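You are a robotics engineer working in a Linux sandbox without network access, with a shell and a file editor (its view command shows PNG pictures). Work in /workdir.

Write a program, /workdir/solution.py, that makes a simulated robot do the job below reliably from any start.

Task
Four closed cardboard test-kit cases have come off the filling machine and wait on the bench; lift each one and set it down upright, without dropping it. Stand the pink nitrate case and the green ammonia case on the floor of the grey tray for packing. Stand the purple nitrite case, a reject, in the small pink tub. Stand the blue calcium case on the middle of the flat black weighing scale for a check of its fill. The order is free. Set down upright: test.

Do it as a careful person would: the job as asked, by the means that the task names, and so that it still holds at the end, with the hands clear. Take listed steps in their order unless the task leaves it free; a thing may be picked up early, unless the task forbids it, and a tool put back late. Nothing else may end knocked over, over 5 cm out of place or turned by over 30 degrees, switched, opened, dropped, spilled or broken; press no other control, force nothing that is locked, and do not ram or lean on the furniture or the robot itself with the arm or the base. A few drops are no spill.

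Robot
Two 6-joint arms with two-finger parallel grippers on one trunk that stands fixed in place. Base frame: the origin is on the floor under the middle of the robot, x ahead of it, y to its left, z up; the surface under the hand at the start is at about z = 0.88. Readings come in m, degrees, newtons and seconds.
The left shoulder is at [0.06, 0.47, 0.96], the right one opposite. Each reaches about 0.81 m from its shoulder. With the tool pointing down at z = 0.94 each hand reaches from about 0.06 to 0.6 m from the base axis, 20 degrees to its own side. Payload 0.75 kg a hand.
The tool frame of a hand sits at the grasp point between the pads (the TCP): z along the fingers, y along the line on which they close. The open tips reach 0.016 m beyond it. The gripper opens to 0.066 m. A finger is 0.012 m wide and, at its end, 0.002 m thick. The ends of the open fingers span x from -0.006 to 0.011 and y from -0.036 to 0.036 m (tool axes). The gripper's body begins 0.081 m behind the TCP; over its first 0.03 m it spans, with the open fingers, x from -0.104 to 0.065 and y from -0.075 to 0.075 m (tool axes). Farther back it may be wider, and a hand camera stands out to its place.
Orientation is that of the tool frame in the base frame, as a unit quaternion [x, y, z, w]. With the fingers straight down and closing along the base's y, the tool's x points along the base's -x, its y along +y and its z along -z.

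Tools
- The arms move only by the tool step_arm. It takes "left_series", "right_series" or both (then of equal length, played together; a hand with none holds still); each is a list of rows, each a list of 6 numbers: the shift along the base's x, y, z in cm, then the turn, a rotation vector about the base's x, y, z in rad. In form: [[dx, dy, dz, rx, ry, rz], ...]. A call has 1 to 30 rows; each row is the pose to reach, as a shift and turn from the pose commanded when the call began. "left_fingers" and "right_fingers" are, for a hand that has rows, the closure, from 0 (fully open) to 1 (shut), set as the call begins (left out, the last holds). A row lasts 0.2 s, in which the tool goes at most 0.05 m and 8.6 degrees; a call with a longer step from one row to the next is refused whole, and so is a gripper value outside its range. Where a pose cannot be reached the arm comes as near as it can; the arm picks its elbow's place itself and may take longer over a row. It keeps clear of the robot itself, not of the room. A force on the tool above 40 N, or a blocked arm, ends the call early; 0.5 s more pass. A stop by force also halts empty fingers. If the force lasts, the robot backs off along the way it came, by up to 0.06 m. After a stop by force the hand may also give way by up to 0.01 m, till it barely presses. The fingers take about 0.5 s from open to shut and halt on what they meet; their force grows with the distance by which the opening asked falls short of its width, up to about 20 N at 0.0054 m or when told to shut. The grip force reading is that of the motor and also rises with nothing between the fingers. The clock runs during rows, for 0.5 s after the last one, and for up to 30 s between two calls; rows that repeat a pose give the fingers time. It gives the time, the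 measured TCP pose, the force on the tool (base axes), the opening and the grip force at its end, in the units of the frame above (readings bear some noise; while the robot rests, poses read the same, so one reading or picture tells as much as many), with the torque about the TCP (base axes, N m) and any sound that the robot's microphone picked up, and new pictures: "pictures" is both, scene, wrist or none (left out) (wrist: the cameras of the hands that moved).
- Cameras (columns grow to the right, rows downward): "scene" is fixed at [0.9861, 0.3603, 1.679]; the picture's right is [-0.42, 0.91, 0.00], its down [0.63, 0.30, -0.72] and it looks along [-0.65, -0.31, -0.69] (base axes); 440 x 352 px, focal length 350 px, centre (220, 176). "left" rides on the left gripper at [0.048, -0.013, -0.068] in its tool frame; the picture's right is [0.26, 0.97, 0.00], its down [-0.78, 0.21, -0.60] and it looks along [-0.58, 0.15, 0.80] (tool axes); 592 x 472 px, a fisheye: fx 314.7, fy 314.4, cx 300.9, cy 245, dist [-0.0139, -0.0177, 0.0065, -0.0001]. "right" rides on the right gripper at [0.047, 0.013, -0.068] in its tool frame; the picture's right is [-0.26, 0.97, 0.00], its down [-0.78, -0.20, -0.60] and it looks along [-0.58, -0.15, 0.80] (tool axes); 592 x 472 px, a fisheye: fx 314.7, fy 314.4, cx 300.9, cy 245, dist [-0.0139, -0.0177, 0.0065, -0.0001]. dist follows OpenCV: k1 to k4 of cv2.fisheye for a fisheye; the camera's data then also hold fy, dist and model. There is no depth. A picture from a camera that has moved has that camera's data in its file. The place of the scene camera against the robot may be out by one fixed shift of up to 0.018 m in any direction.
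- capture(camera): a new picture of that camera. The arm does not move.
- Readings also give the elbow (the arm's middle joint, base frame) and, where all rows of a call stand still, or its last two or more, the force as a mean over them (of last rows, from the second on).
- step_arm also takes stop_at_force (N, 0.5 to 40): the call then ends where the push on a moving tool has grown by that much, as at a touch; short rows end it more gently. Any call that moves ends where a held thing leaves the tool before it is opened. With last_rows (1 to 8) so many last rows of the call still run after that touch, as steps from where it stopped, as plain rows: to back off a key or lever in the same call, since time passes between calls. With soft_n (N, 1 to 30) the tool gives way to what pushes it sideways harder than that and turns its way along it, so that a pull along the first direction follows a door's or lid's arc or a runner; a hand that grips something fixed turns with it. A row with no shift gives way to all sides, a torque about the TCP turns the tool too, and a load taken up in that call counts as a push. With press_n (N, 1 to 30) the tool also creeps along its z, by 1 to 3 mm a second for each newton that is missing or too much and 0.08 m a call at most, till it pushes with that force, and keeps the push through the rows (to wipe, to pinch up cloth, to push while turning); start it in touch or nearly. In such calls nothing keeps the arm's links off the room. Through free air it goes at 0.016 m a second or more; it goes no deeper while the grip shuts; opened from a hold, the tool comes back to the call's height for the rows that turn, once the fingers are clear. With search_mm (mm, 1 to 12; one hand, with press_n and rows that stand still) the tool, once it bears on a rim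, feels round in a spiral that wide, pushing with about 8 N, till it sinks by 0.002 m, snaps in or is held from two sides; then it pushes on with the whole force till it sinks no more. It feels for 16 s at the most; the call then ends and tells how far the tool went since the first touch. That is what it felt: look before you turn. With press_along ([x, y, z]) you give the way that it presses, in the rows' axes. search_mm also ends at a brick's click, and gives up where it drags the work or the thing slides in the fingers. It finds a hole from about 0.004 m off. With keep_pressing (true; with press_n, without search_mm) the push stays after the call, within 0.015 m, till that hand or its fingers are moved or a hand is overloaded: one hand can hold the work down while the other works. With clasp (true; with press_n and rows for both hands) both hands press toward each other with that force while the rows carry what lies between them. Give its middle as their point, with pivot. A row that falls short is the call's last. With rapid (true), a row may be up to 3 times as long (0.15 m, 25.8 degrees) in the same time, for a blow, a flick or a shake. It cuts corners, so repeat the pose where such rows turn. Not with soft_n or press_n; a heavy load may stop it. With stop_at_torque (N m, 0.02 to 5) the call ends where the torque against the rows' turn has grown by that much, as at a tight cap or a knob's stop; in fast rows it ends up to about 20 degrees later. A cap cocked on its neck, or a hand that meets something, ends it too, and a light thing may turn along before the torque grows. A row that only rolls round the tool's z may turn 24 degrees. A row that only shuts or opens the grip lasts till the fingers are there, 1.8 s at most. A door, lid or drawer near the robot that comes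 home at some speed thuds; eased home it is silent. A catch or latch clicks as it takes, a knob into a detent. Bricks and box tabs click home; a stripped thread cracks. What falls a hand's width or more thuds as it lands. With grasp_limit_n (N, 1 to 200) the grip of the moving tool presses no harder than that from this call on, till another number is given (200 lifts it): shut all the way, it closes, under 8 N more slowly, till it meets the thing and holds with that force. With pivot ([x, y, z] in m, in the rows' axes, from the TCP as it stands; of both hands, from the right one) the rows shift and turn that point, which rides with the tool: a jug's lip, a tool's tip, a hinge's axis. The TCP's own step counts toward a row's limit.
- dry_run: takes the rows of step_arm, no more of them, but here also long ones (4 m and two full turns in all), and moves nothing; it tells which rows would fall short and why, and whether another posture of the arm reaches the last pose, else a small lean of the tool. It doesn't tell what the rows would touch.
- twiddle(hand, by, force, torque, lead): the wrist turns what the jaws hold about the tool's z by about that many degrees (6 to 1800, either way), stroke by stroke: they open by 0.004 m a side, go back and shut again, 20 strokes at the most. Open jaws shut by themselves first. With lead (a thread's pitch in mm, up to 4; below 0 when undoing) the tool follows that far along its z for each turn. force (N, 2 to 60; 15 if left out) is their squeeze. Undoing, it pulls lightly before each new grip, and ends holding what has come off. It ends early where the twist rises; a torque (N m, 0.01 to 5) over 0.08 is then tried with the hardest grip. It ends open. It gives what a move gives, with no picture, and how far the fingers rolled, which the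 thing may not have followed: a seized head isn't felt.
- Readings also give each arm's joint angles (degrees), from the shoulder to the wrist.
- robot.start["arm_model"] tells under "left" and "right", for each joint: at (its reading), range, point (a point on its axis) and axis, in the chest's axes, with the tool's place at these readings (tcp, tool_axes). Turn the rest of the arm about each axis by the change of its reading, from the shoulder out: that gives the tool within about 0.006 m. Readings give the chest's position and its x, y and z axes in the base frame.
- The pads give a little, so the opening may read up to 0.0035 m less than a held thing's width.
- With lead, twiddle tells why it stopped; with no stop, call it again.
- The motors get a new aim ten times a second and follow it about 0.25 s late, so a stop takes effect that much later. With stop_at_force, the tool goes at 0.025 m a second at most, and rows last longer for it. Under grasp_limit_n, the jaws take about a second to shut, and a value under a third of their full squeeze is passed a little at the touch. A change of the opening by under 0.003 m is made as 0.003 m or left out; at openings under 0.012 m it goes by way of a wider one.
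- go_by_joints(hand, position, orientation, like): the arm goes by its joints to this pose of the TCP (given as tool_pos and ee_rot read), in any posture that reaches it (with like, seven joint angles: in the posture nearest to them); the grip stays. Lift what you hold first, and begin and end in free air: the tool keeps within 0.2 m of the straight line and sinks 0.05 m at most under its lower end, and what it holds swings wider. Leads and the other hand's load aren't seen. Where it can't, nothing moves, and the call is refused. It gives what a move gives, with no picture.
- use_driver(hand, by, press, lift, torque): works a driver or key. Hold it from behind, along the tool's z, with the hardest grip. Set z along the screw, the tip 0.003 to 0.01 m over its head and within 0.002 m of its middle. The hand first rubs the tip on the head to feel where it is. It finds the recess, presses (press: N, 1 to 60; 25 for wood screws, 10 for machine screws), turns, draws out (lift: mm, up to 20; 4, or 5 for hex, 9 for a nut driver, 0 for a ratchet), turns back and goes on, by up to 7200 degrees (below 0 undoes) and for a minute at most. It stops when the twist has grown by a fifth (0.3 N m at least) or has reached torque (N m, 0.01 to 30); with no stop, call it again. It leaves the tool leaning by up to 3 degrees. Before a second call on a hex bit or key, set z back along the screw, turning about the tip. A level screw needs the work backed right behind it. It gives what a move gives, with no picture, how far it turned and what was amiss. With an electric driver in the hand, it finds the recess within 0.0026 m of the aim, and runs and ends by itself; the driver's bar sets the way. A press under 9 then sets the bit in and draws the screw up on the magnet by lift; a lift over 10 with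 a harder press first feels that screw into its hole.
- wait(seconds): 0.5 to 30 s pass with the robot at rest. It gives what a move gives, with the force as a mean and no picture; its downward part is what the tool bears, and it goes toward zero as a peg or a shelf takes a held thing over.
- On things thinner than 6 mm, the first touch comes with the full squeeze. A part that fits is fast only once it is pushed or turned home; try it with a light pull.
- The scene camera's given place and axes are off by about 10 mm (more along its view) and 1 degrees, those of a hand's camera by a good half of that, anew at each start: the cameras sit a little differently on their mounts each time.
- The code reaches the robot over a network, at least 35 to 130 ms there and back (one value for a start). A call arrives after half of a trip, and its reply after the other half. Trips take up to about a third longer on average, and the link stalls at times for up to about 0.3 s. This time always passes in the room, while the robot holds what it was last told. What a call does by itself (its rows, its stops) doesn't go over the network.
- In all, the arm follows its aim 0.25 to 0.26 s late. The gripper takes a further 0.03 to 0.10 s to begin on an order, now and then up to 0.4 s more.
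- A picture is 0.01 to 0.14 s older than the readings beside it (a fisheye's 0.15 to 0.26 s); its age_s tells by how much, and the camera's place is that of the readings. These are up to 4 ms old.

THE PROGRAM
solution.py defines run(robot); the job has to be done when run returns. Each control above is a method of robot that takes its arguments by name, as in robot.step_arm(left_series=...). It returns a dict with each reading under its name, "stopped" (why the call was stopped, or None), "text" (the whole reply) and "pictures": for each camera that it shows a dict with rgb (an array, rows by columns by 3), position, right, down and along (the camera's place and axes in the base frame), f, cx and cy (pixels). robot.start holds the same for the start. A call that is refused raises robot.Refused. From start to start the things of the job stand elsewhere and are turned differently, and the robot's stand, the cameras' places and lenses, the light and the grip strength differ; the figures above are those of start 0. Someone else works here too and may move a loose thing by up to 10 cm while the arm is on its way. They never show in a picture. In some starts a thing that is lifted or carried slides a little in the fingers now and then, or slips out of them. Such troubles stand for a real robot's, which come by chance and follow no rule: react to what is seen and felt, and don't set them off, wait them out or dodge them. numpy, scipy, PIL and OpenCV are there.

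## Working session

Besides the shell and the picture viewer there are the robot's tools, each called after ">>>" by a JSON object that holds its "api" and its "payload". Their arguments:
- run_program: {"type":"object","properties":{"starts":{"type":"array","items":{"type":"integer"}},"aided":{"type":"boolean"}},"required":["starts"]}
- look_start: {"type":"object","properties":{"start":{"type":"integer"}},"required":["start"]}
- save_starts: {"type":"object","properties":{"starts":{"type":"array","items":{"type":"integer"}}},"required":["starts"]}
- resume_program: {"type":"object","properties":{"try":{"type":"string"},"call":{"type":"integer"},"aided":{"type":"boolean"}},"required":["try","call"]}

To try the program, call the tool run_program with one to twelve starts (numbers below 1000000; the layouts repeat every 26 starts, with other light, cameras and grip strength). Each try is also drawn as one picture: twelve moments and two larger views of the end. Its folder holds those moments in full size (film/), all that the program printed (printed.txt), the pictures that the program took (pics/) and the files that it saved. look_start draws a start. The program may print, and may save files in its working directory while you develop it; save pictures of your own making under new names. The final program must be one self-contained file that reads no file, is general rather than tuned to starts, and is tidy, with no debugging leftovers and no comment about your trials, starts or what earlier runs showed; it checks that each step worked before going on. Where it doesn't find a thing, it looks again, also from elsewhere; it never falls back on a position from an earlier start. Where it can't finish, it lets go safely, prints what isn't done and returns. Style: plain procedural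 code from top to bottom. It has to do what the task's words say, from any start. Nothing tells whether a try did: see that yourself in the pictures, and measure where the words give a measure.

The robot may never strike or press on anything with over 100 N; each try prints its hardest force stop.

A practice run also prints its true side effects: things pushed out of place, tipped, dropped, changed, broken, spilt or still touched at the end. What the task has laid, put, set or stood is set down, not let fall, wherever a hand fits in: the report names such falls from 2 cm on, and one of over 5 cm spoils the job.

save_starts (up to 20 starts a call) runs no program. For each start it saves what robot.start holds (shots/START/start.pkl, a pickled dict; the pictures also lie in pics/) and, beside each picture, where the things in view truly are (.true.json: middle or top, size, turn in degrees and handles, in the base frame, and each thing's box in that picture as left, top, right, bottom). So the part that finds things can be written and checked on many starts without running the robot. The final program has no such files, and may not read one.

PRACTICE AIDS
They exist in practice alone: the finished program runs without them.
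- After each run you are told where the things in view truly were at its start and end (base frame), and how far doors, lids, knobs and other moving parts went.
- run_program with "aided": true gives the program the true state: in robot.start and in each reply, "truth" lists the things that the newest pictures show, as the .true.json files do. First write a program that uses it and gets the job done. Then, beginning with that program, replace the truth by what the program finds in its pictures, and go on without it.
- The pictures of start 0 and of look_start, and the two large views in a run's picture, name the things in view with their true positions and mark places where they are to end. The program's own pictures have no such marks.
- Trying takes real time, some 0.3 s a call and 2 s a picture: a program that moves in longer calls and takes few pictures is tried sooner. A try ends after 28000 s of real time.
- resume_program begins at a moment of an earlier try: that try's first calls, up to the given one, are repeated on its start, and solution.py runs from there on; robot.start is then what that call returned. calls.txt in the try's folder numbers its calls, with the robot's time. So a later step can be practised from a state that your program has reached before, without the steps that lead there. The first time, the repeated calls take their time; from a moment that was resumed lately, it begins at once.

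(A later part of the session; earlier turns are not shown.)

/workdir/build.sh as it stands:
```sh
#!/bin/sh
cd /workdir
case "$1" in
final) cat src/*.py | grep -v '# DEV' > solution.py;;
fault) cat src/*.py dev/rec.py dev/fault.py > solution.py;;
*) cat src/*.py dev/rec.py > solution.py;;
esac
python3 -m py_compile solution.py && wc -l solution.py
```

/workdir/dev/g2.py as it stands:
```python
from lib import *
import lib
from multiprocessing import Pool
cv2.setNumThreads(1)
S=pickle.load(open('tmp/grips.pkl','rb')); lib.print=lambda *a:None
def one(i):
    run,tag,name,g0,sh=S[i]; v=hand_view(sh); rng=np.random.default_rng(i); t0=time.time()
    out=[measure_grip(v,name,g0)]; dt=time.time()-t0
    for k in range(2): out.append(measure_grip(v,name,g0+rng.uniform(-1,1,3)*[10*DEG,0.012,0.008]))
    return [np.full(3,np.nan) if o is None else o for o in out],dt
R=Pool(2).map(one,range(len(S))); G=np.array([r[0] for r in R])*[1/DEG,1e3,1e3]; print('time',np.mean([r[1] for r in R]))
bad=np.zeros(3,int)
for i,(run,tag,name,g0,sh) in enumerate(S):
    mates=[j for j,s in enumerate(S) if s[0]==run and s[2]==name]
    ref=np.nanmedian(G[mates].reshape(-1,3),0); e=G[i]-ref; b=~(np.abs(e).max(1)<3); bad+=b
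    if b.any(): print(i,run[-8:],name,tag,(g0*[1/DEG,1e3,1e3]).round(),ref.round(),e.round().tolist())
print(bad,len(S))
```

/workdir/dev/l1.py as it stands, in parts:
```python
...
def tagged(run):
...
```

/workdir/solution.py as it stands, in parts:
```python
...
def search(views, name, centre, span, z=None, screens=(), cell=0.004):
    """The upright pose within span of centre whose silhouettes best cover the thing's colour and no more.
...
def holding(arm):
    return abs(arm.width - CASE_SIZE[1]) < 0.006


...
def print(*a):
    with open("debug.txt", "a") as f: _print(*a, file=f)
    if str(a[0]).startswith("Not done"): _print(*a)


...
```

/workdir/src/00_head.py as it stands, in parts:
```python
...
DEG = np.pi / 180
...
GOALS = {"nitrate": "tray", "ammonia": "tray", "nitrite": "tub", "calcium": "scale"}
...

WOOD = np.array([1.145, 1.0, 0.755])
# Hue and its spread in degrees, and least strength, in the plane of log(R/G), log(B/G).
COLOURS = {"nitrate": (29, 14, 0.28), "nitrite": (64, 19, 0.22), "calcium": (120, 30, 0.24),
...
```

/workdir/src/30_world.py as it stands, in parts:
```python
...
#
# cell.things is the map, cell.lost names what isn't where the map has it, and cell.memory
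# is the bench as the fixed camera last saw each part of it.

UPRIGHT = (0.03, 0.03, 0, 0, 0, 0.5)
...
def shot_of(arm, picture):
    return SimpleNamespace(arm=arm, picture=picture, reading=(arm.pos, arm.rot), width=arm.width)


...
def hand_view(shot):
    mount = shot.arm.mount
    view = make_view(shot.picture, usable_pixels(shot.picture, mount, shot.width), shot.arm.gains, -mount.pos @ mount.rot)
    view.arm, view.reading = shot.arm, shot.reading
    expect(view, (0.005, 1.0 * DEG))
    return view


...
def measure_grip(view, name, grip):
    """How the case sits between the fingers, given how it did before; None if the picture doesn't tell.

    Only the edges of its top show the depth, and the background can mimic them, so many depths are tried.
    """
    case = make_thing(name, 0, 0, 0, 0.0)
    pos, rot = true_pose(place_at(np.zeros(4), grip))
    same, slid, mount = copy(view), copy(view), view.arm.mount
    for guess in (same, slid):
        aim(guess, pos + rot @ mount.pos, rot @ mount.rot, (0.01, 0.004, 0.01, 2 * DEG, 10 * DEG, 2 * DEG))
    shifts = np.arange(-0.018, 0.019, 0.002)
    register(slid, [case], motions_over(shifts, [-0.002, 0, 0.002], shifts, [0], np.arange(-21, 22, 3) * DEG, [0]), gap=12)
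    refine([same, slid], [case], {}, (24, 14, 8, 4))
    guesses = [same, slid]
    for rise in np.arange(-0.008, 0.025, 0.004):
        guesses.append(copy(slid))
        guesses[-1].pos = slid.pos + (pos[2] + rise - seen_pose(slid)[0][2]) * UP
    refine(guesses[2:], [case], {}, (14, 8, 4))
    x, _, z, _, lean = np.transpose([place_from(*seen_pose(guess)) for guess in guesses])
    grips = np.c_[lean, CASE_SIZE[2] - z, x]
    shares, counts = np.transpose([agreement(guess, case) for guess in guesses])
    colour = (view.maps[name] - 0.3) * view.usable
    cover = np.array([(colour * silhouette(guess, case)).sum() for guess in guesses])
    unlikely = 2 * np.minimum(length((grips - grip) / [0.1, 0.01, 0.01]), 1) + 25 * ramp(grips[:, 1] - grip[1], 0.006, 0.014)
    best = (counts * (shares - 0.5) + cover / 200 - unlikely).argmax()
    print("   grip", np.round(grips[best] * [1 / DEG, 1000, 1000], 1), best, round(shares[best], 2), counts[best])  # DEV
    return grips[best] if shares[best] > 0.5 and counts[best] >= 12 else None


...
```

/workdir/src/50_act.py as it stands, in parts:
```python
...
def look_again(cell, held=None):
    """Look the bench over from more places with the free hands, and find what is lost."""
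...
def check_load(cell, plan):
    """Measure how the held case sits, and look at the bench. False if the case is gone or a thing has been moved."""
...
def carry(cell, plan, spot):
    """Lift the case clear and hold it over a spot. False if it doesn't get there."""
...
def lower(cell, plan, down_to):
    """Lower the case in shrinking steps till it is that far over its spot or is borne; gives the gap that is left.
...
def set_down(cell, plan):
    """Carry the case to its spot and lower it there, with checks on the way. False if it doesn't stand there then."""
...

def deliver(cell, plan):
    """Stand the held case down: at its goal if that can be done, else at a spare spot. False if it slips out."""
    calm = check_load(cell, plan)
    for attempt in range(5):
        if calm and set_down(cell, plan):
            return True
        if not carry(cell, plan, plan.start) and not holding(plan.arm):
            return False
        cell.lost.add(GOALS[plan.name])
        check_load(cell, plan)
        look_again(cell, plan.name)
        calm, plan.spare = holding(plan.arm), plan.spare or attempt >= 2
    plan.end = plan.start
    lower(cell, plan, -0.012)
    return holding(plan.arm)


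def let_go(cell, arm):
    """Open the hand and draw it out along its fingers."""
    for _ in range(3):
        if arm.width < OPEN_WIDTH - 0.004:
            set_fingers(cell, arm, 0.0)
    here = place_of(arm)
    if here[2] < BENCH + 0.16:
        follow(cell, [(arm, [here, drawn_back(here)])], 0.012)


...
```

>>> {"api": "run_program", "payload": {"starts": [141,142,143,144,145,146]}}

```text
start 141: the program ran to its end; ended at 430 s after 206 calls; force stops 0; side effects: none; picture: runs/011_start141/film.png
truly, at the start (base frame, m): nitrate test kit middle [0.365, -0.343, 0.94], turned -172.0 degrees; grey tray top [0.4, 0.0, 0.883], turned 90.0 degrees; ammonia test kit middle [0.288, 0.19, 0.94], turned -176.0 degrees; nitrite test kit middle [0.277, 0.36, 0.94], turned 102.0 degrees; pink tub top [0.442, 0.288, 0.883], turned 178.0 degrees; calcium test kit middle [0.513, -0.319, 0.94], turned 87.0 degrees; bench scale pan top [0.622, 0.0, 0.898], turned 90.0 degrees; pink tub middle [0.442, 0.288, 0.92], turned 178.0 degrees; grey tray middle [0.4, 0.0, 0.93], turned 90.0 degrees; drill driver direction switch middle [0.622, 0.288, 1.044], slid to -0.005 (shut -0.005, open 0.005); drill driver middle [0.628, 0.294, 1.02], turned -15.0 degrees; pencil middle [0.53, -0.17, 0.884], turned 95.0 degrees; drill driver trigger middle [0.634, 0.314, 1.033], slid to -0.0 (shut 0.0, open 0.008); assembly bench second drawer middle [0.445, 0.245, 0.768], slid to 0.0 (shut 0.0, open 0.34); drill driver chuck middle [0.652, 0.382, 1.08], turned to 0.0 degrees (shut 0.0, open 360.0); drill battery middle [0.633, 0.312, 0.905], turned -15.0 degrees
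truly, at the end (base frame, m): nitrate test kit middle [0.397, -0.072, 0.944], turned -171.0 degrees; ammonia test kit middle [0.4, 0.059, 0.944], turned -179.0 degrees; nitrite test kit middle [0.443, 0.287, 0.944], turned 177.0 degrees; calcium test kit middle [0.619, 0.0, 0.958], turned 60.0 degrees; pink tub middle [0.444, 0.287, 0.92], turned 178.0 degrees; drill driver direction switch middle [0.622, 0.288, 1.044], slid to -0.005 (shut -0.005, open 0.005); drill driver chuck middle [0.652, 0.382, 1.08], turned to 0.0 degrees (shut 0.0, open 360.0); drill driver middle [0.628, 0.294, 1.02], turned -15.0 degrees; drill driver trigger middle [0.634, 0.314, 1.033], slid to -0.0 (shut 0.0, open 0.008)
truly, parts that move: drill driver direction switch slides from -5 (shut) to 5 (open) mm: -5 at the start, -5 to -5 on the way, -5 at the end; drill driver trigger slides from 0 (shut) to 8 (open) mm: -0 at the start, -0 to -0 on the way, -0 at the end; assembly bench second drawer slides from 0 (shut) to 340 (open) mm: 0 at the start, 0 to 0 on the way, 0 at the end; drill driver chuck turns from 0 (shut) to 360 (open) degrees: 0 at the start, 0 to 0 on the way, 0 at the end; drill driver battery release button slides from 0 (shut) to 4 (open) mm: -0 at the start, -0 to -0 on the way, -0 at the end; assembly bench third drawer slides from 0 (shut) to 340 (open) mm: 0 at the start, 0 to 0 on the way, 0 at the end; spare ball valve handle turns from 0 (shut) to 90 (open) degrees: 0 at the start, 0 to 0 on the way, 0 at the end; hot glue gun trigger slides from 0 (shut) to 12 (open) mm: -0 at the start, -0 to -0 on the way, -0 at the end

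start 142: the program ran to its end; ended at 527 s after 231 calls; force stops 1, the hardest at 40 N; side effects: none; picture: runs/011_start142/film.png
truly, at the start (base frame, m): nitrate test kit middle [0.3, -0.239, 0.94], turned -97.0 degrees; grey tray top [0.4, 0.0, 0.883], turned 90.0 degrees; ammonia test kit middle [0.292, 0.238, 0.94], turned 49.0 degrees; nitrite test kit middle [0.326, 0.464, 0.94], turned 60.0 degrees; pink tub top [0.466, 0.315, 0.883], turned -2.0 degrees; calcium test kit middle [0.511, -0.367, 0.94], turned 109.0 degrees; bench scale pan top [0.622, 0.0, 0.898], turned 90.0 degrees; grey tray middle [0.4, 0.0, 0.93], turned 90.0 degrees; pink tub middle [0.466, 0.315, 0.92], turned -2.0 degrees; pencil middle [0.53, -0.17, 0.884], turned 95.0 degrees; drill driver direction switch middle [0.621, 0.288, 1.044], slid to -0.005 (shut -0.005, open 0.005); drill driver middle [0.628, 0.294, 1.02], turned -15.0 degrees; drill driver trigger middle [0.634, 0.315, 1.033], slid to -0.0 (shut 0.0, open 0.008); assembly bench second drawer middle [0.445, 0.245, 0.768], slid to 0.0 (shut 0.0, open 0.34); assembly bench third drawer middle [0.445, -0.245, 0.768], slid to 0.0 (shut 0.0, open 0.34); drill driver chuck middle [0.652, 0.382, 1.08], turned to 0.0 degrees (shut 0.0, open 360.0)
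truly, at the end (base frame, m): nitrate test kit middle [0.4, -0.059, 0.944], turned -180.0 degrees; ammonia test kit middle [0.402, 0.059, 0.944], turned -180.0 degrees; nitrite test kit middle [0.469, 0.316, 0.944], turned -1.0 degrees; calcium test kit middle [0.621, -0.001, 0.958], turned -129.0 degrees; pink tub middle [0.468, 0.315, 0.92], turned -2.0 degrees; drill driver direction switch middle [0.621, 0.288, 1.044], slid to -0.005 (shut -0.005, open 0.005); drill driver chuck middle [0.652, 0.382, 1.08], turned to 0.0 degrees (shut 0.0, open 360.0); drill driver middle [0.628, 0.294, 1.02], turned -15.0 degrees; drill driver trigger middle [0.634, 0.315, 1.033], slid to -0.0 (shut 0.0, open 0.008)
truly, parts that move: drill driver direction switch slides from -5 (shut) to 5 (open) mm: -5 at the start, -5 to -5 on the way, -5 at the end; drill driver trigger slides from 0 (shut) to 8 (open) mm: -0 at the start, -0 to -0 on the way, -0 at the end; assembly bench second drawer slides from 0 (shut) to 340 (open) mm: 0 at the start, 0 to 0 on the way, 0 at the end; assembly bench third drawer slides from 0 (shut) to 340 (open) mm: 0 at the start, 0 to 0 on the way, 0 at the end; drill driver chuck turns from 0 (shut) to 360 (open) degrees: 0 at the start, 0 to 0 on the way, 0 at the end; spare ball valve handle turns from 0 (shut) to 90 (open) degrees: 0 at the start, 0 to 0 on the way, 0 at the end; drill driver battery release button slides from 0 (shut) to 4 (open) mm: -0 at the start, -0 to -0 on the way, -0 at the end; hot glue gun power switch turns from -7 (shut) to 7 (open) degrees: -7 at the start, -7 to -7 on the way, -7 at the end

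start 143: the program ran to its end; ended at 491 s after 236 calls; force stops 2, the hardest at 40 N; side effects: none; picture: runs/011_start143/film.png
truly, at the start (base frame, m): nitrate test kit middle [0.371, -0.33, 0.94], turned 48.0 degrees; grey tray top [0.4, 0.0, 0.883], turned 90.0 degrees; ammonia test kit middle [0.269, 0.294, 0.94], turned 91.0 degrees; nitrite test kit middle [0.301, 0.411, 0.94], turned -146.0 degrees; pink tub top [0.467, 0.268, 0.883], turned -6.0 degrees; calcium test kit middle [0.437, -0.217, 0.94], turned -125.0 degrees; bench scale pan top [0.622, 0.0, 0.898], turned 90.0 degrees; grey tray middle [0.4, 0.0, 0.93], turned 90.0 degrees; pink tub middle [0.467, 0.268, 0.92], turned -6.0 degrees; drill driver direction switch middle [0.622, 0.288, 1.044], slid to -0.005 (shut -0.005, open 0.005); pencil middle [0.53, -0.17, 0.884], turned 95.0 degrees; drill driver middle [0.628, 0.294, 1.02], turned -15.0 degrees; drill driver trigger middle [0.634, 0.314, 1.033], slid to -0.0 (shut 0.0, open 0.008); assembly bench second drawer middle [0.445, 0.245, 0.768], slid to 0.0 (shut 0.0, open 0.34); drill battery middle [0.633, 0.312, 0.905], turned -15.0 degrees; drill driver chuck middle [0.652, 0.382, 1.08], turned to 0.0 degrees (shut 0.0, open 360.0)
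truly, at the end (base frame, m): nitrate test kit middle [0.399, -0.059, 0.944], turned 0.0 degrees; ammonia test kit middle [0.403, 0.056, 0.944], turned -10.0 degrees; nitrite test kit middle [0.471, 0.265, 0.944], turned 175.0 degrees; pink tub top [0.47, 0.267, 0.883], turned -6.0 degrees; calcium test kit middle [0.619, -0.005, 0.958], turned -130.0 degrees; pink tub middle [0.47, 0.267, 0.92], turned -6.0 degrees; drill driver direction switch middle [0.622, 0.288, 1.044], slid to -0.005 (shut -0.005, open 0.005); drill driver middle [0.628, 0.294, 1.02], turned -15.0 degrees; drill driver chuck middle [0.652, 0.382, 1.08], turned to 0.0 degrees (shut 0.0, open 360.0); drill driver trigger middle [0.634, 0.314, 1.033], slid to -0.0 (shut 0.0, open 0.008)
truly, parts that move: drill driver direction switch slides from -5 (shut) to 5 (open) mm: -5 at the start, -5 to -5 on the way, -5 at the end; drill driver trigger slides from 0 (shut) to 8 (open) mm: -0 at the start, -0 to -0 on the way, -0 at the end; assembly bench second drawer slides from 0 (shut) to 340 (open) mm: 0 at the start, 0 to 0 on the way, 0 at the end; drill driver chuck turns from 0 (shut) to 360 (open) degrees: 0 at the start, 0 to 0 on the way, 0 at the end; assembly bench third drawer slides from 0 (shut) to 340 (open) mm: 0 at the start, 0 to 0 on the way, 0 at the end; assembly bench fourth drawer slides from 0 (shut) to 340 (open) mm: 0 at the start, 0 to 0 on the way, 0 at the end; spare ball valve handle turns from 0 (shut) to 90 (open) degrees: 0 at the start, 0 to 0 on the way, 0 at the end; bench scale tare button slides from 0 (shut) to 2 (open) mm: -0 at the start, -0 to -0 on the way, -0 at the end

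start 144: the program ran to its end; ended at 433 s after 218 calls; force stops 0; side effects: none; picture: runs/011_start144/film.png
truly, at the start (base frame, m): nitrate test kit middle [0.419, -0.32, 0.94], turned -84.0 degrees; grey tray top [0.357, -0.018, 0.883], turned 179.0 degrees; ammonia test kit middle [0.298, 0.231, 0.94], turned -18.0 degrees; nitrite test kit middle [0.391, 0.379, 0.94], turned 17.0 degrees; pink tub top [0.463, 0.213, 0.883], turned -172.0 degrees; calcium test kit middle [0.445, -0.225, 0.94], turned 161.0 degrees; bench scale pan top [0.622, 0.0, 0.898], turned 90.0 degrees; grey tray middle [0.357, -0.018, 0.93], turned 179.0 degrees; pink tub middle [0.463, 0.213, 0.92], turned -172.0 degrees; pencil middle [0.53, -0.17, 0.884], turned 95.0 degrees; assembly bench second drawer middle [0.445, 0.245, 0.768], slid to 0.0 (shut 0.0, open 0.34); drill driver direction switch middle [0.622, 0.288, 1.044], slid to -0.005 (shut -0.005, open 0.005); drill driver middle [0.628, 0.294, 1.02], turned -15.0 degrees; assembly bench third drawer middle [0.445, -0.245, 0.768], slid to 0.0 (shut 0.0, open 0.34); bench scale middle [0.64, 0.0, 0.889], turned 90.0 degrees; drill driver trigger middle [0.634, 0.314, 1.033], slid to -0.0 (shut 0.0, open 0.008)
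truly, at the end (base frame, m): nitrate test kit middle [0.297, -0.014, 0.944], turned -91.0 degrees; grey tray top [0.357, -0.017, 0.883], turned 179.0 degrees; ammonia test kit middle [0.418, -0.022, 0.944], turned -80.0 degrees; nitrite test kit middle [0.463, 0.21, 0.944], turned 5.0 degrees; pink tub top [0.465, 0.212, 0.883], turned -173.0 degrees; calcium test kit middle [0.617, -0.004, 0.958], turned -119.0 degrees; pink tub middle [0.465, 0.212, 0.92], turned -173.0 degrees; drill driver direction switch middle [0.622, 0.288, 1.044], slid to -0.005 (shut -0.005, open 0.005); drill driver chuck middle [0.652, 0.382, 1.08], turned to 0.0 degrees (shut 0.0, open 360.0); drill driver middle [0.628, 0.294, 1.02], turned -15.0 degrees; drill driver trigger middle [0.634, 0.314, 1.033], slid to -0.0 (shut 0.0, open 0.008)
truly, parts that move: assembly bench second drawer slides from 0 (shut) to 340 (open) mm: 0 at the start, 0 to 0 on the way, 0 at the end; drill driver direction switch slides from -5 (shut) to 5 (open) mm: -5 at the start, -5 to -5 on the way, -5 at the end; assembly bench third drawer slides from 0 (shut) to 340 (open) mm: 0 at the start, 0 to 0 on the way, 0 at the end; drill driver trigger slides from 0 (shut) to 8 (open) mm: -0 at the start, -0 to -0 on the way, -0 at the end; drill driver chuck turns from 0 (shut) to 360 (open) degrees: 0 at the start, 0 to 0 on the way, 0 at the end; bench scale tare button slides from 0 (shut) to 2 (open) mm: -0 at the start, -0 to -0 on the way, -0 at the end; moisture meter power switch turns from -7 (shut) to 7 (open) degrees: -7 at the start, -7 to -7 on the way, -7 at the end; butt hinge leaf turns from 0 (shut) to 175 (open) degrees: -0 at the start, -0 to -0 on the way, -0 at the end

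start 145: the program ran to its end; ended at 545 s after 261 calls; force stops 0; side effects: none; picture: runs/011_start145/film.png
truly, at the start (base frame, m): nitrate test kit middle [0.282, -0.361, 0.94], turned 93.0 degrees; grey tray top [0.368, -0.115, 0.883], turned 88.0 degrees; ammonia test kit middle [0.329, 0.126, 0.94], turned 111.0 degrees; nitrite test kit middle [0.377, 0.357, 0.94], turned -137.0 degrees; pink tub top [0.464, 0.164, 0.883], turned 88.0 degrees; calcium test kit middle [0.392, -0.376, 0.94], turned -74.0 degrees; bench scale pan top [0.622, -0.1, 0.898], turned 90.0 degrees; grey tray middle [0.368, -0.115, 0.93], turned 88.0 degrees; pink tub middle [0.464, 0.164, 0.92], turned 88.0 degrees; pencil middle [0.53, -0.27, 0.884], turned 95.0 degrees; drill driver direction switch middle [0.622, 0.188, 1.044], slid to -0.005 (shut -0.005, open 0.005); assembly bench second drawer middle [0.445, 0.145, 0.768], slid to 0.0 (shut 0.0, open 0.34); drill driver middle [0.628, 0.194, 1.02], turned -15.0 degrees; drill driver trigger middle [0.634, 0.214, 1.033], slid to -0.0 (shut 0.0, open 0.008); assembly bench third drawer middle [0.445, -0.345, 0.768], slid to 0.0 (shut 0.0, open 0.34); bench scale middle [0.64, -0.1, 0.889], turned 90.0 degrees
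truly, at the end (base frame, m): nitrate test kit middle [0.367, -0.173, 0.944], turned -1.0 degrees; grey tray top [0.37, -0.114, 0.883], turned 88.0 degrees; ammonia test kit middle [0.348, -0.06, 0.944], turned 98.0 degrees; nitrite test kit middle [0.466, 0.161, 0.944], turned 87.0 degrees; calcium test kit middle [0.621, -0.096, 0.958], turned -140.0 degrees; grey tray middle [0.37, -0.114, 0.93], turned 88.0 degrees; pink tub middle [0.465, 0.163, 0.92], turned 88.0 degrees; drill driver chuck middle [0.652, 0.282, 1.08], turned to 0.0 degrees (shut 0.0, open 360.0); pencil middle [0.53, -0.27, 0.884], turned 95.0 degrees; drill driver direction switch middle [0.622, 0.188, 1.044], slid to -0.005 (shut -0.005, open 0.005); drill driver trigger middle [0.634, 0.214, 1.033], slid to -0.0 (shut 0.0, open 0.008)
truly, parts that move: drill driver direction switch slides from -5 (shut) to 5 (open) mm: -5 at the start, -5 to -5 on the way, -5 at the end; assembly bench second drawer slides from 0 (shut) to 340 (open) mm: 0 at the start, 0 to 0 on the way, 0 at the end; drill driver trigger slides from 0 (shut) to 8 (open) mm: -0 at the start, -0 to -0 on the way, -0 at the end; assembly bench third drawer slides from 0 (shut) to 340 (open) mm: 0 at the start, 0 to 0 on the way, 0 at the end; drill driver chuck turns from 0 (shut) to 360 (open) degrees: 0 at the start, 0 to 0 on the way, 0 at the end; drill driver battery release button slides from 0 (shut) to 4 (open) mm: -0 at the start, -0 to -0 on the way, -0 at the end; assembly bench fourth drawer slides from 0 (shut) to 340 (open) mm: 0 at the start, 0 to 0 on the way, 0 at the end; bench scale tare button slides from 0 (shut) to 2 (open) mm: -0 at the start, -0 to -0 on the way, -0 at the end

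start 146: the program ran to its end; ended at 473 s after 220 calls; force stops 0; side effects: none; picture: runs/011_start146/film.png
truly, at the start (base frame, m): nitrate test kit middle [0.336, -0.334, 0.94], turned 86.0 degrees; grey tray top [0.4, 0.0, 0.883], turned 90.0 degrees; ammonia test kit middle [0.292, 0.267, 0.94], turned 103.0 degrees; nitrite test kit middle [0.309, 0.396, 0.94], turned 164.0 degrees; pink tub top [0.452, 0.235, 0.883], turned -178.0 degrees; calcium test kit middle [0.461, -0.339, 0.94], turned -97.0 degrees; bench scale pan top [0.622, 0.0, 0.898], turned 90.0 degrees; grey tray middle [0.4, 0.0, 0.93], turned 90.0 degrees; pink tub middle [0.452, 0.235, 0.92], turned -178.0 degrees; pencil middle [0.53, -0.17, 0.884], turned 95.0 degrees; assembly bench second drawer middle [0.445, 0.245, 0.768], slid to 0.0 (shut 0.0, open 0.34); assembly bench third drawer middle [0.445, -0.245, 0.768], slid to 0.0 (shut 0.0, open 0.34); drill driver direction switch middle [0.621, 0.288, 1.044], slid to -0.005 (shut -0.005, open 0.005); drill driver middle [0.628, 0.294, 1.02], turned -15.0 degrees; drill driver trigger middle [0.634, 0.315, 1.033], slid to -0.0 (shut 0.0, open 0.008); bench scale middle [0.64, 0.0, 0.889], turned 90.0 degrees
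truly, at the end (base frame, m): nitrate test kit middle [0.401, -0.056, 0.944], turned 0.0 degrees; ammonia test kit middle [0.402, 0.062, 0.944], turned 180.0 degrees; nitrite test kit middle [0.452, 0.235, 0.944], turned -179.0 degrees; calcium test kit middle [0.624, 0.003, 0.958], turned -120.0 degrees; pink tub middle [0.453, 0.235, 0.92], turned -178.0 degrees; drill driver direction switch middle [0.621, 0.288, 1.044], slid to -0.005 (shut -0.005, open 0.005); drill driver middle [0.628, 0.294, 1.02], turned -15.0 degrees; drill driver chuck middle [0.652, 0.382, 1.08], turned to 0.0 degrees (shut 0.0, open 360.0); drill driver trigger middle [0.634, 0.315, 1.033], slid to -0.0 (shut 0.0, open 0.008)
truly, parts that move: assembly bench second drawer slides from 0 (shut) to 340 (open) mm: 0 at the start, 0 to 0 on the way, 0 at the end; assembly bench third drawer slides from 0 (shut) to 340 (open) mm: 0 at the start, 0 to 0 on the way, 0 at the end; drill driver direction switch slides from -5 (shut) to 5 (open) mm: -5 at the start, -5 to -5 on the way, -5 at the end; drill driver trigger slides from 0 (shut) to 8 (open) mm: -0 at the start, -0 to -0 on the way, -0 at the end; drill driver chuck turns from 0 (shut) to 360 (open) degrees: 0 at the start, 0 to 0 on the way, 0 at the end; assembly bench fourth drawer slides from 0 (shut) to 340 (open) mm: 0 at the start, 0 to 0 on the way, 0 at the end; hot glue gun trigger slides from 0 (shut) to 12 (open) mm: -0 at the start, -0 to -0 on the way, -0 at the end; spare ball valve handle turns from 0 (shut) to 90 (open) degrees: 0 at the start, 0 to 0 on the way, 0 at the end
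```

```bash
cd /workdir; python3 dev/sum.py runs/011_* | cut -c1-170; cat runs/011_*/printed.txt
```

```text
start141 calcium/r1.1 calcium/r1.1 nitrate/r0.4 nitrite/l0.7 nitrite/l0.7 ammonia/l0.9 gaps [0, 2, 2, 19] low [11, 15, 20, 15, 2]
       FAULT kind drill
       FAULT drill [0.618 0.282 1.06 ]
       MOVED {'drill'} {'drill': np.float64(0.5277777777777778)}
       FAILED False 0.066
       LOOK AGAIN {'calcium', 'drill'} None
       FAULT kind None
       FAULT kind slide
       FAULT slide
       FAULT kind case
       FAULT stale nitrite [0.05  0.039 0.   ] true [0.274 0.364 0.88 ] []
       grip nitrate plan [20. 28.  0.] [[20.0, 30.0, 1.0], [10.0, 17.0, -1.0], [10.0, 16.0, -0.0]]
       weak nitrite 20 152.0 None
       MOVED {'nitrite'} {'nitrite': None}
       FAILED False 0.066
       LOOK AGAIN {'nitrite'} None
       FAULT kind None
       FAULT kind goal_low
       FAULT stale tray [-0.023 -0.018  0.   ] true [ 0.395 -0.     0.88 ] ['nitrate', 'ammonia']
       weak nitrate 14 31.0 None
       MOVED {'nitrate', 'tray'} {'nitrate': None, 'tray': np.float64(0.0)}
       LOOK AGAIN {'nitrate', 'tray'} ammonia
       weak nitrate 25 46.0 None
start142 calcium/r1.0 calcium/r1.0 nitrate/r0.5 nitrate/r0.5 ammonia/l0.5 nitrite/l0.7 nitrite/l0.7 gaps [0, 1, 0, 2] low [24, 21, 22, 17]
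       FAULT kind case_late
       FAULT stale calcium [0.069 0.058 0.   ] true [ 0.509 -0.375  0.88 ] []
       MOVED {'calcium'} {'calcium': np.float64(0.0)}
       FAILED False 0.066
       LOOK AGAIN {'calcium'} None
       FAULT kind None
       FAULT kind drill
       FAULT drill [0.624 0.277 1.06 ]
       MOVED {'drill'} {'drill': np.float64(0.45714285714285713)}
       FAILED False 0.066
       LOOK AGAIN {'nitrate', 'drill'} None
       FAULT kind None
       FAULT kind goal_carry
       FAULT stale tray [-0.026 -0.029  0.   ] true [ 0.396 -0.003  0.88 ] ['nitrate']
       MOVED {'tray', 'nitrate'} {'tray': np.float64(0.0), 'nitrate': np.float64(0.0)}
       LOOK AGAIN {'tray', 'nitrate'} ammonia
       FAULT kind slip_low
       FAULT slip at [0.323 0.463 0.992 1.051 0.336]
       FAILED False 0.0
       LOOK AGAIN {'nitrite'} None
       FAULT kind None
start143 nitrate/r0.5 calcium/r1.2 ammonia/l0.6 ammonia/l0.6 nitrite/l0.6 nitrite/l0.7 gaps [0, 15, 21, 21] low [18, 17, -1, 2, 1]
       FAULT kind goal_carry
       FAULT stale tray [-0.013  0.018  0.   ] true [ 0.398 -0.003  0.88 ] []
       MOVED {'tray'} {'tray': np.float64(0.013888888888888888)}
       LOOK AGAIN {'tray'} nitrate
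       FAULT kind goal_low
       FAULT stale scale [-0.017 -0.062  0.   ] true [ 0.641 -0.008  0.88 ] ['calcium']
       MOVED {'scale'} {'scale': np.float64(0.0)}
       cut stopped in row 5 (right hand): the force on the tool passed its limit at 40 N (the readings are from after
       cut stopped in row 4 (right hand): the force on the tool passed its limit at 40 N (the readings are from after
       LOOK AGAIN {'scale'} calcium
       FAULT kind case
       FAULT stale ammonia [0.032 0.001 0.   ] true [0.27  0.292 0.88 ] []
       MOVED {'ammonia'} {'ammonia': np.float64(0.0)}
       FAILED False 0.066
       LOOK AGAIN {'ammonia'} None
       FAULT kind None
       FAULT kind slip_low
       FAULT slip at [0.301 0.411 0.992 0.585 0.331]
       FAILED False 0.0
       LOOK AGAIN {'nitrite'} None
       FAULT kind None
start144 calcium/r2.2 nitrate/r0.4 nitrite/l0.7 ammonia/l1.0 ammonia/l1.5 gaps [4, 22, 18, 22] low [3, 3, 2, 2, 1]
       FAULT kind goal_low
       FAULT stale scale [-0.002  0.039  0.   ] true [ 0.64  -0.002  0.88 ] ['calcium']
       MOVED {'scale'} {'scale': np.float64(0.05405405405405406)}
       LOOK AGAIN {'scale'} calcium
       FAULT kind slide
       FAULT slide
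       FAULT kind slide
       grip nitrate plan [20. 28.  0.] [[20.0, 31.0, 1.0], [34.0, 24.0, -0.0], [34.0, 24.0, -0.0]]
       FAULT slide
       FAULT kind slip_lift
       grip nitrite plan [25. 28.  0.] [[25.0, 29.0, -0.0], [34.0, 22.0, -1.0], [34.0, 22.0, -1.0]]
       FAULT slip at [ 0.297  0.233  1.015 -0.309  0.498]
       FAILED True 0.0
       LOOK AGAIN {'ammonia'} None
       FAULT kind None
start145 calcium/r0.5 nitrate/r0.4 nitrate/r0.4 nitrite/l0.7 ammonia/l1.2 ammonia/l1.9 gaps [20, 21, 36, 2, 3] low [6, 0, 1, 17, 17]
       FAULT kind goal_low
       FAULT stale scale [-0.029  0.05   0.   ] true [ 0.638 -0.102  0.88 ] ['calcium']
       MOVED {'scale'} {'scale': np.float64(0.0)}
       LOOK AGAIN {'scale'} calcium
       FAULT kind drill
       FAULT drill [0.62  0.182 1.06 ]
       MOVED {'tub'} {'tub': np.float64(0.5964912280701754)}
       FAILED False 0.0661
       LOOK AGAIN {'nitrate', 'tub'} None
       FAULT kind None
       FAULT kind slip_low
       FAULT slip at [0.376 0.359 0.989 0.744 0.342]
       grip [18.7 13.1  3.9] 9 0.35 120.0
       grip [18.9 13.5  3.5] 9 0.45 121.0
       grip [23.9 -3.1  1.2] 1 0.43 103.0
       LOOK AGAIN {'tub'} nitrite
       FAULT kind slip_lift
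       grip nitrite plan [20. 28.  0.] [[19.0, 13.0, 4.0], [19.0, 14.0, 4.0], [24.0, -3.0, 1.0], [19.0, -5.0, 4.0], [19.0, -5.0, 5.0]]
       FAULT slip at [ 0.329  0.127  1.008 -1.204  0.573]
       FAILED True 0.0
       LOOK AGAIN {'ammonia'} None
       FAULT kind None
start146 calcium/r1.3 calcium/r2.0 nitrate/r0.5 nitrate/r0.5 ammonia/l0.7 ammonia/l0.6 nitrite/l0.6 gaps [1, 1, 4, 2] low [19, 16, 21, 25]
       FAULT kind slip_lift
       FAULT slip at [ 0.463 -0.337  1.012  1.437  0.959]
       FAILED True 0.0
       LOOK AGAIN {'calcium'} None
       FAULT kind None
       FAULT kind case_late
       FAULT stale nitrate [-0.081  0.028  0.   ] true [ 0.335 -0.331  0.88 ] []
       MOVED {'nitrate'} {'nitrate': np.float64(0.0)}
       FAILED False 0.0659
       LOOK AGAIN {'nitrate'} None
       FAULT kind None
       FAULT kind drill
       FAULT drill [0.627 0.285 1.06 ]
       MOVED {'drill'} {'drill': np.float64(0.28)}
       FAILED False 0.0659
       LOOK AGAIN {'ammonia', 'drill'} None
       FAULT kind None
       weak nitrate 56 98.0 None
       FAULT kind slide
       FAULT slide
       grip nitrite plan [20. 28.  0.] [[20.0, 30.0, 1.0], [13.0, 23.0, 1.0], [12.0, 23.0, 1.0]]
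```

```bash
cd /workdir; python3 - <<'EOF'
p='src/30_world.py'; s=open(p).read()
s=s.replace("for rise in np.arange(-0.008, 0.025, 0.004):","for rise in np.arange(-0.008, grip[1] + 0.009, 0.004):")
open(p,'w').write(s)
EOF
cat > dev/g3.py <<'EOF'
from l1 import *
for tag,plan,cell,arm,r in tagged(sys.argv[1]):
    if tag=='load' and plan['name']==sys.argv[2]:
        measure_grip(hand_view(shot_of(arm,r['pictures'][arm.side])),plan['name'],np.array([20*DEG,0.028,0]))
EOF
python3 dev/g3.py runs/011_start145 nitrite; time python3 dev/g2.py | grep -v 'start122 calc'
```

```text
   grip [18.9 -8.4  4.7] 12 0.78 105.0
   grip [19.3 -8.1  4.5] 13 0.84 104.0
   grip [19.  -4.8  4.6] 13 0.8 105.0
   grip [19.2 -5.2  4.2] 12 0.85 107.0
   grip [19.1 -4.8  4.6] 13 0.9 105.0
time 0.5352926053583421
29 start112 calcium low [60. 28.  0.] [60. 32.  1.] [[0.0, 0.0, 0.0], [-0.0, 0.0, 0.0], [0.0, -3.0, 0.0]]
53 start114 nitrite low [20. 28.  0.] [20. 29.  1.] [[0.0, 0.0, 0.0], [-4.0, -2.0, -0.0], [-0.0, -0.0, 0.0]]
75 start116 calcium low [55. 28.  0.] [55. 29.  1.] [[-0.0, 0.0, 0.0], [-1.0, -10.0, 0.0], [-0.0, 0.0, 0.0]]
161 start122 nitrate load [20. 29. -0.] [20. 29. -0.] [[-0.0, 0.0, 0.0], [-0.0, -0.0, 0.0], [-5.0, -3.0, -1.0]]
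221 start127 nitrite load [20. 30.  2.] [20. 30.  2.] [[-1.0, -0.0, 0.0], [-0.0, -8.0, 0.0], [-0.0, -9.0, 0.0]]
239 start129 nitrate load [20. 29.  0.] [20. 29.  0.] [[0.0, 0.0, 0.0], [-9.0, -5.0, -1.0], [0.0, 14.0, 0.0]]
[ 8 13 12] 297
real	4m9.162s
user	6m53.585s
sys	1m2.321s
```

```bash
cd /workdir; python3 - <<'EOF'
p='src/50_act.py'; s=open(p).read()
old=s[s.index('def deliver('):s.index('def let_go(')]
new='''def put_back(cell, plan):
    """Lower the case to where it was taken from. False if it slips out."""
    plan.end = plan.start
    lower(cell, plan, -0.012)
    return holding(plan.arm)


def deliver(cell, plan):
    """Stand the held case down: at its goal if that can be done, else at a spare spot. False if it slips out.

    A case that has slid to the fingertips goes straight back for a new grip. Whenever something
    is amiss on the way, it waits over the place it came from while the other hand looks again.
    """
    calm = check_load(cell, plan)
    if plan.grip[1] < 0.008:
        return put_back(cell, plan)
    for attempt in range(5):
        if calm and set_down(cell, plan):
            return True
        if not carry(cell, plan, plan.start) and not holding(plan.arm):
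            return False
        cell.lost.add(GOALS[plan.name])
        check_load(cell, plan)
        look_again(cell, plan.name)
        calm, plan.spare = holding(plan.arm), plan.spare or attempt >= 2
    return put_back(cell, plan)


'''
s=s.replace(old,new)
open(p,'w').write(s)
p='src/30_world.py'; s=open(p).read()
s=s.replace('''# cell.things is the map, cell.lost names what isn't where the map has it, and cell.memory
# is the bench as the fixed camera last saw each part of it.
''','''# cell.things is the map and cell.memory is the bench as the fixed camera last saw each part of it.
# cell.lost names what isn't where the map has it, cell.vouched what a search has found still there.
''')
open(p,'w').write(s)
p='src/00_head.py'; s=open(p).read()
s=s.replace('WOOD = np.array([1.145, 1.0, 0.755])\n','# Red, green and blue of the bench\'s wood, relative to a neutral grey.\nWOOD = np.array([1.145, 1.0, 0.755])\n')
open(p,'w').write(s)
EOF
./build.sh final; python3 - <<'EOF'
import ast,re
src=open('/workdir/solution.py').read(); t=ast.parse(src)
names=[n.name for n in t.body if isinstance(n,ast.FunctionDef)]+[x.id for n in t.body if isinstance(n,ast.Assign) for tg in n.targets for x in ast.walk(tg) if isinstance(x,ast.Name)]
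print('unused:',[n for n in names if len(re.findall(r'\b'+n+r'\b',src))<2], 'dups', {n for n in names if names.count(n)>1})
for f in t.body:
    if isinstance(f,ast.FunctionDef):
        st={x.id for x in ast.walk(f) if isinstance(x,ast.Name) and isinstance(x.ctx,ast.Store)}|{a.arg for a in f.args.args}
        ld={x.id for x in ast.walk(f) if isinstance(x,ast.Name) and isinstance(x.ctx,ast.Load)}
        if st-ld-{'_'}: print(f.name,st-ld)
print(max(map(len,src.splitlines())), sum(len(l)>130 for l in src.splitlines()))
print([l for l in src.splitlines() if re.search(r'DEV|print\(|open\(|truth|pickle|note\(',l)])
attrs=set(re.findall(r'\b(\w+)=',src)); print([a for a in attrs if len(re.findall(r'\b'+a+r'\b',src))<2])
EOF
awk 'length>125{print FILENAME": "FNR": "$0}' src/*.py | grep -v '# DEV'
```

```text
1331 solution.py
unused: ['run'] dups set()
145 15
['            print(f"Not done: the {name} case was not seen standing at its place, the {GOALS[name]}.")']
['x_scale', 'rcond', 'indexing', 'loss', 'default']
src/10_see.py: 90:     shifts = np.stack(np.meshgrid(np.arange(-15, 16, 1.5), np.arange(-12, 13, 1.5), np.arange(-18, 19, 3.0)), -1).reshape(-1, 3) / 1000
src/10_see.py: 99:         error = least_squares(lambda e: np.r_[weight * ((outline(e[:3], e[3:])[0] - target) * normals).sum(1), e[:3] / 0.003, e[3:] / 0.005],
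src/10_see.py: 181:             slices.append(sample(image, project(view, points)) * distance / np.maximum(length(points - view.pos), 0.05)[..., None] ** 3)
src/10_see.py: 182:         layers.append((view, np.float32(np.dstack([slices[0] * max(view.pos[2] - foot - height, 0) * cell, np.mean(slices[1:], 0) * height]))))
src/10_see.py: 198:                         score += np.maximum(side * eye[..., axis] - float(half[axis] + grow), 0) * np.roll(line, -side * steps[axis], axis)
src/10_see.py: 200:         on_bench = (x > BENCH_X[0] + half[1] * (2.0 if name == "scale" else 0.5)) & (x < BENCH_X[1]) & (y > BENCH_Y[0]) & (y < BENCH_Y[1])
src/10_see.py: 308:     doubts = np.array([np.repeat(v.doubt, 6 // len(v.doubt)) for v in views] + [loose.get(t.name, [0] * 6) for t in things]) + 1e-6
src/10_see.py: 321:             drift = np.array([[*(pivot - pos), *turn_of(item.rot @ rot.T)] for item, pivot, (pos, rot) in zip(items, pivots, priors)])
src/20_arm.py: 60:     levers = np.stack([pos - point for point in (arm.shoulder, arm.shoulder, pose.elbow, pose.wrist, pose.wrist, pose.wrist)], -1)
src/20_arm.py: 62:     matrix[..., :3, :6], matrix[..., :3, 6:], matrix[..., 3:, :6] = np.cross(pose.axes, levers, axis=-2), np.eye(3), pose.axes
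src/20_arm.py: 86:         arm.sightings.append((leverage(arm, read_pos, read_rot) / noise[:, None], np.r_[pos - read_pos, turn_of(rot @ read_rot.T)] / noise))
src/20_arm.py: 201:             count = 1 + sum(length(places[first:first + count + 1, :3] - place_of(arm)[:3]) for (arm, _), places in zip(paths, timings)).argmin()
src/30_world.py: 36:         balls += [(point, 0.055) for point in (*np.linspace(arm.shoulder, pose.elbow, 7), *np.linspace(pose.elbow, pose.wrist, 8))]
src/30_world.py: 69:     return [view for view, way in zip(views, ways) if way[2] > 0.6 * length(way[:2]) or thing.name != "scale" and length(way) < 0.3]
src/30_world.py: 98:     for rough in (search(views, name, old.pos[:2], 0.16, screens=screens, cell=0.008), search_bench(views, name, cell.things)):
src/40_plan.py: 61:     return places + np.stack([-back * np.cos(places[..., 3]), -back * np.sin(places[..., 3]), rise + 0 * back, 0 * back, 0 * back], -1)
src/40_plan.py: 109:     return np.array([[*point, FLOORS[goal.name], yaw_of(goal) + angle * DEG] for point in points for angle in range(0, 360, 10)])
src/40_plan.py: 134:     return np.min([(pick_costs(cell, arm, name, spots + [0, 0, 0, flip]) + put_costs(cell, arm, name, GRIPS, ends).min(1)[:, None]).min(0)
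src/40_plan.py: 158:     return min((plan for plan in plans if plan.cost < WORKABLE), key=lambda plan: plan.cost - 2 * (plan.name == "calcium"), default=None)
src/40_plan.py: 166:     costs += np.minimum(length(spots[:, :2] - plan.end[:2]) / 0.03, 3) ** 2 + (wrap(spots[:, 3] - plan.end[3]) / (30 * DEG)) ** 2
src/50_act.py: 6: MORE_LOOKS = np.array([(0.28, 0.46, 1.18, 20, 0), (0.42, 0.42, 1.17, -50, 0), (0.45, 0.24, 1.17, -20, 10)]) * [1, 1, 1, DEG, DEG]
```

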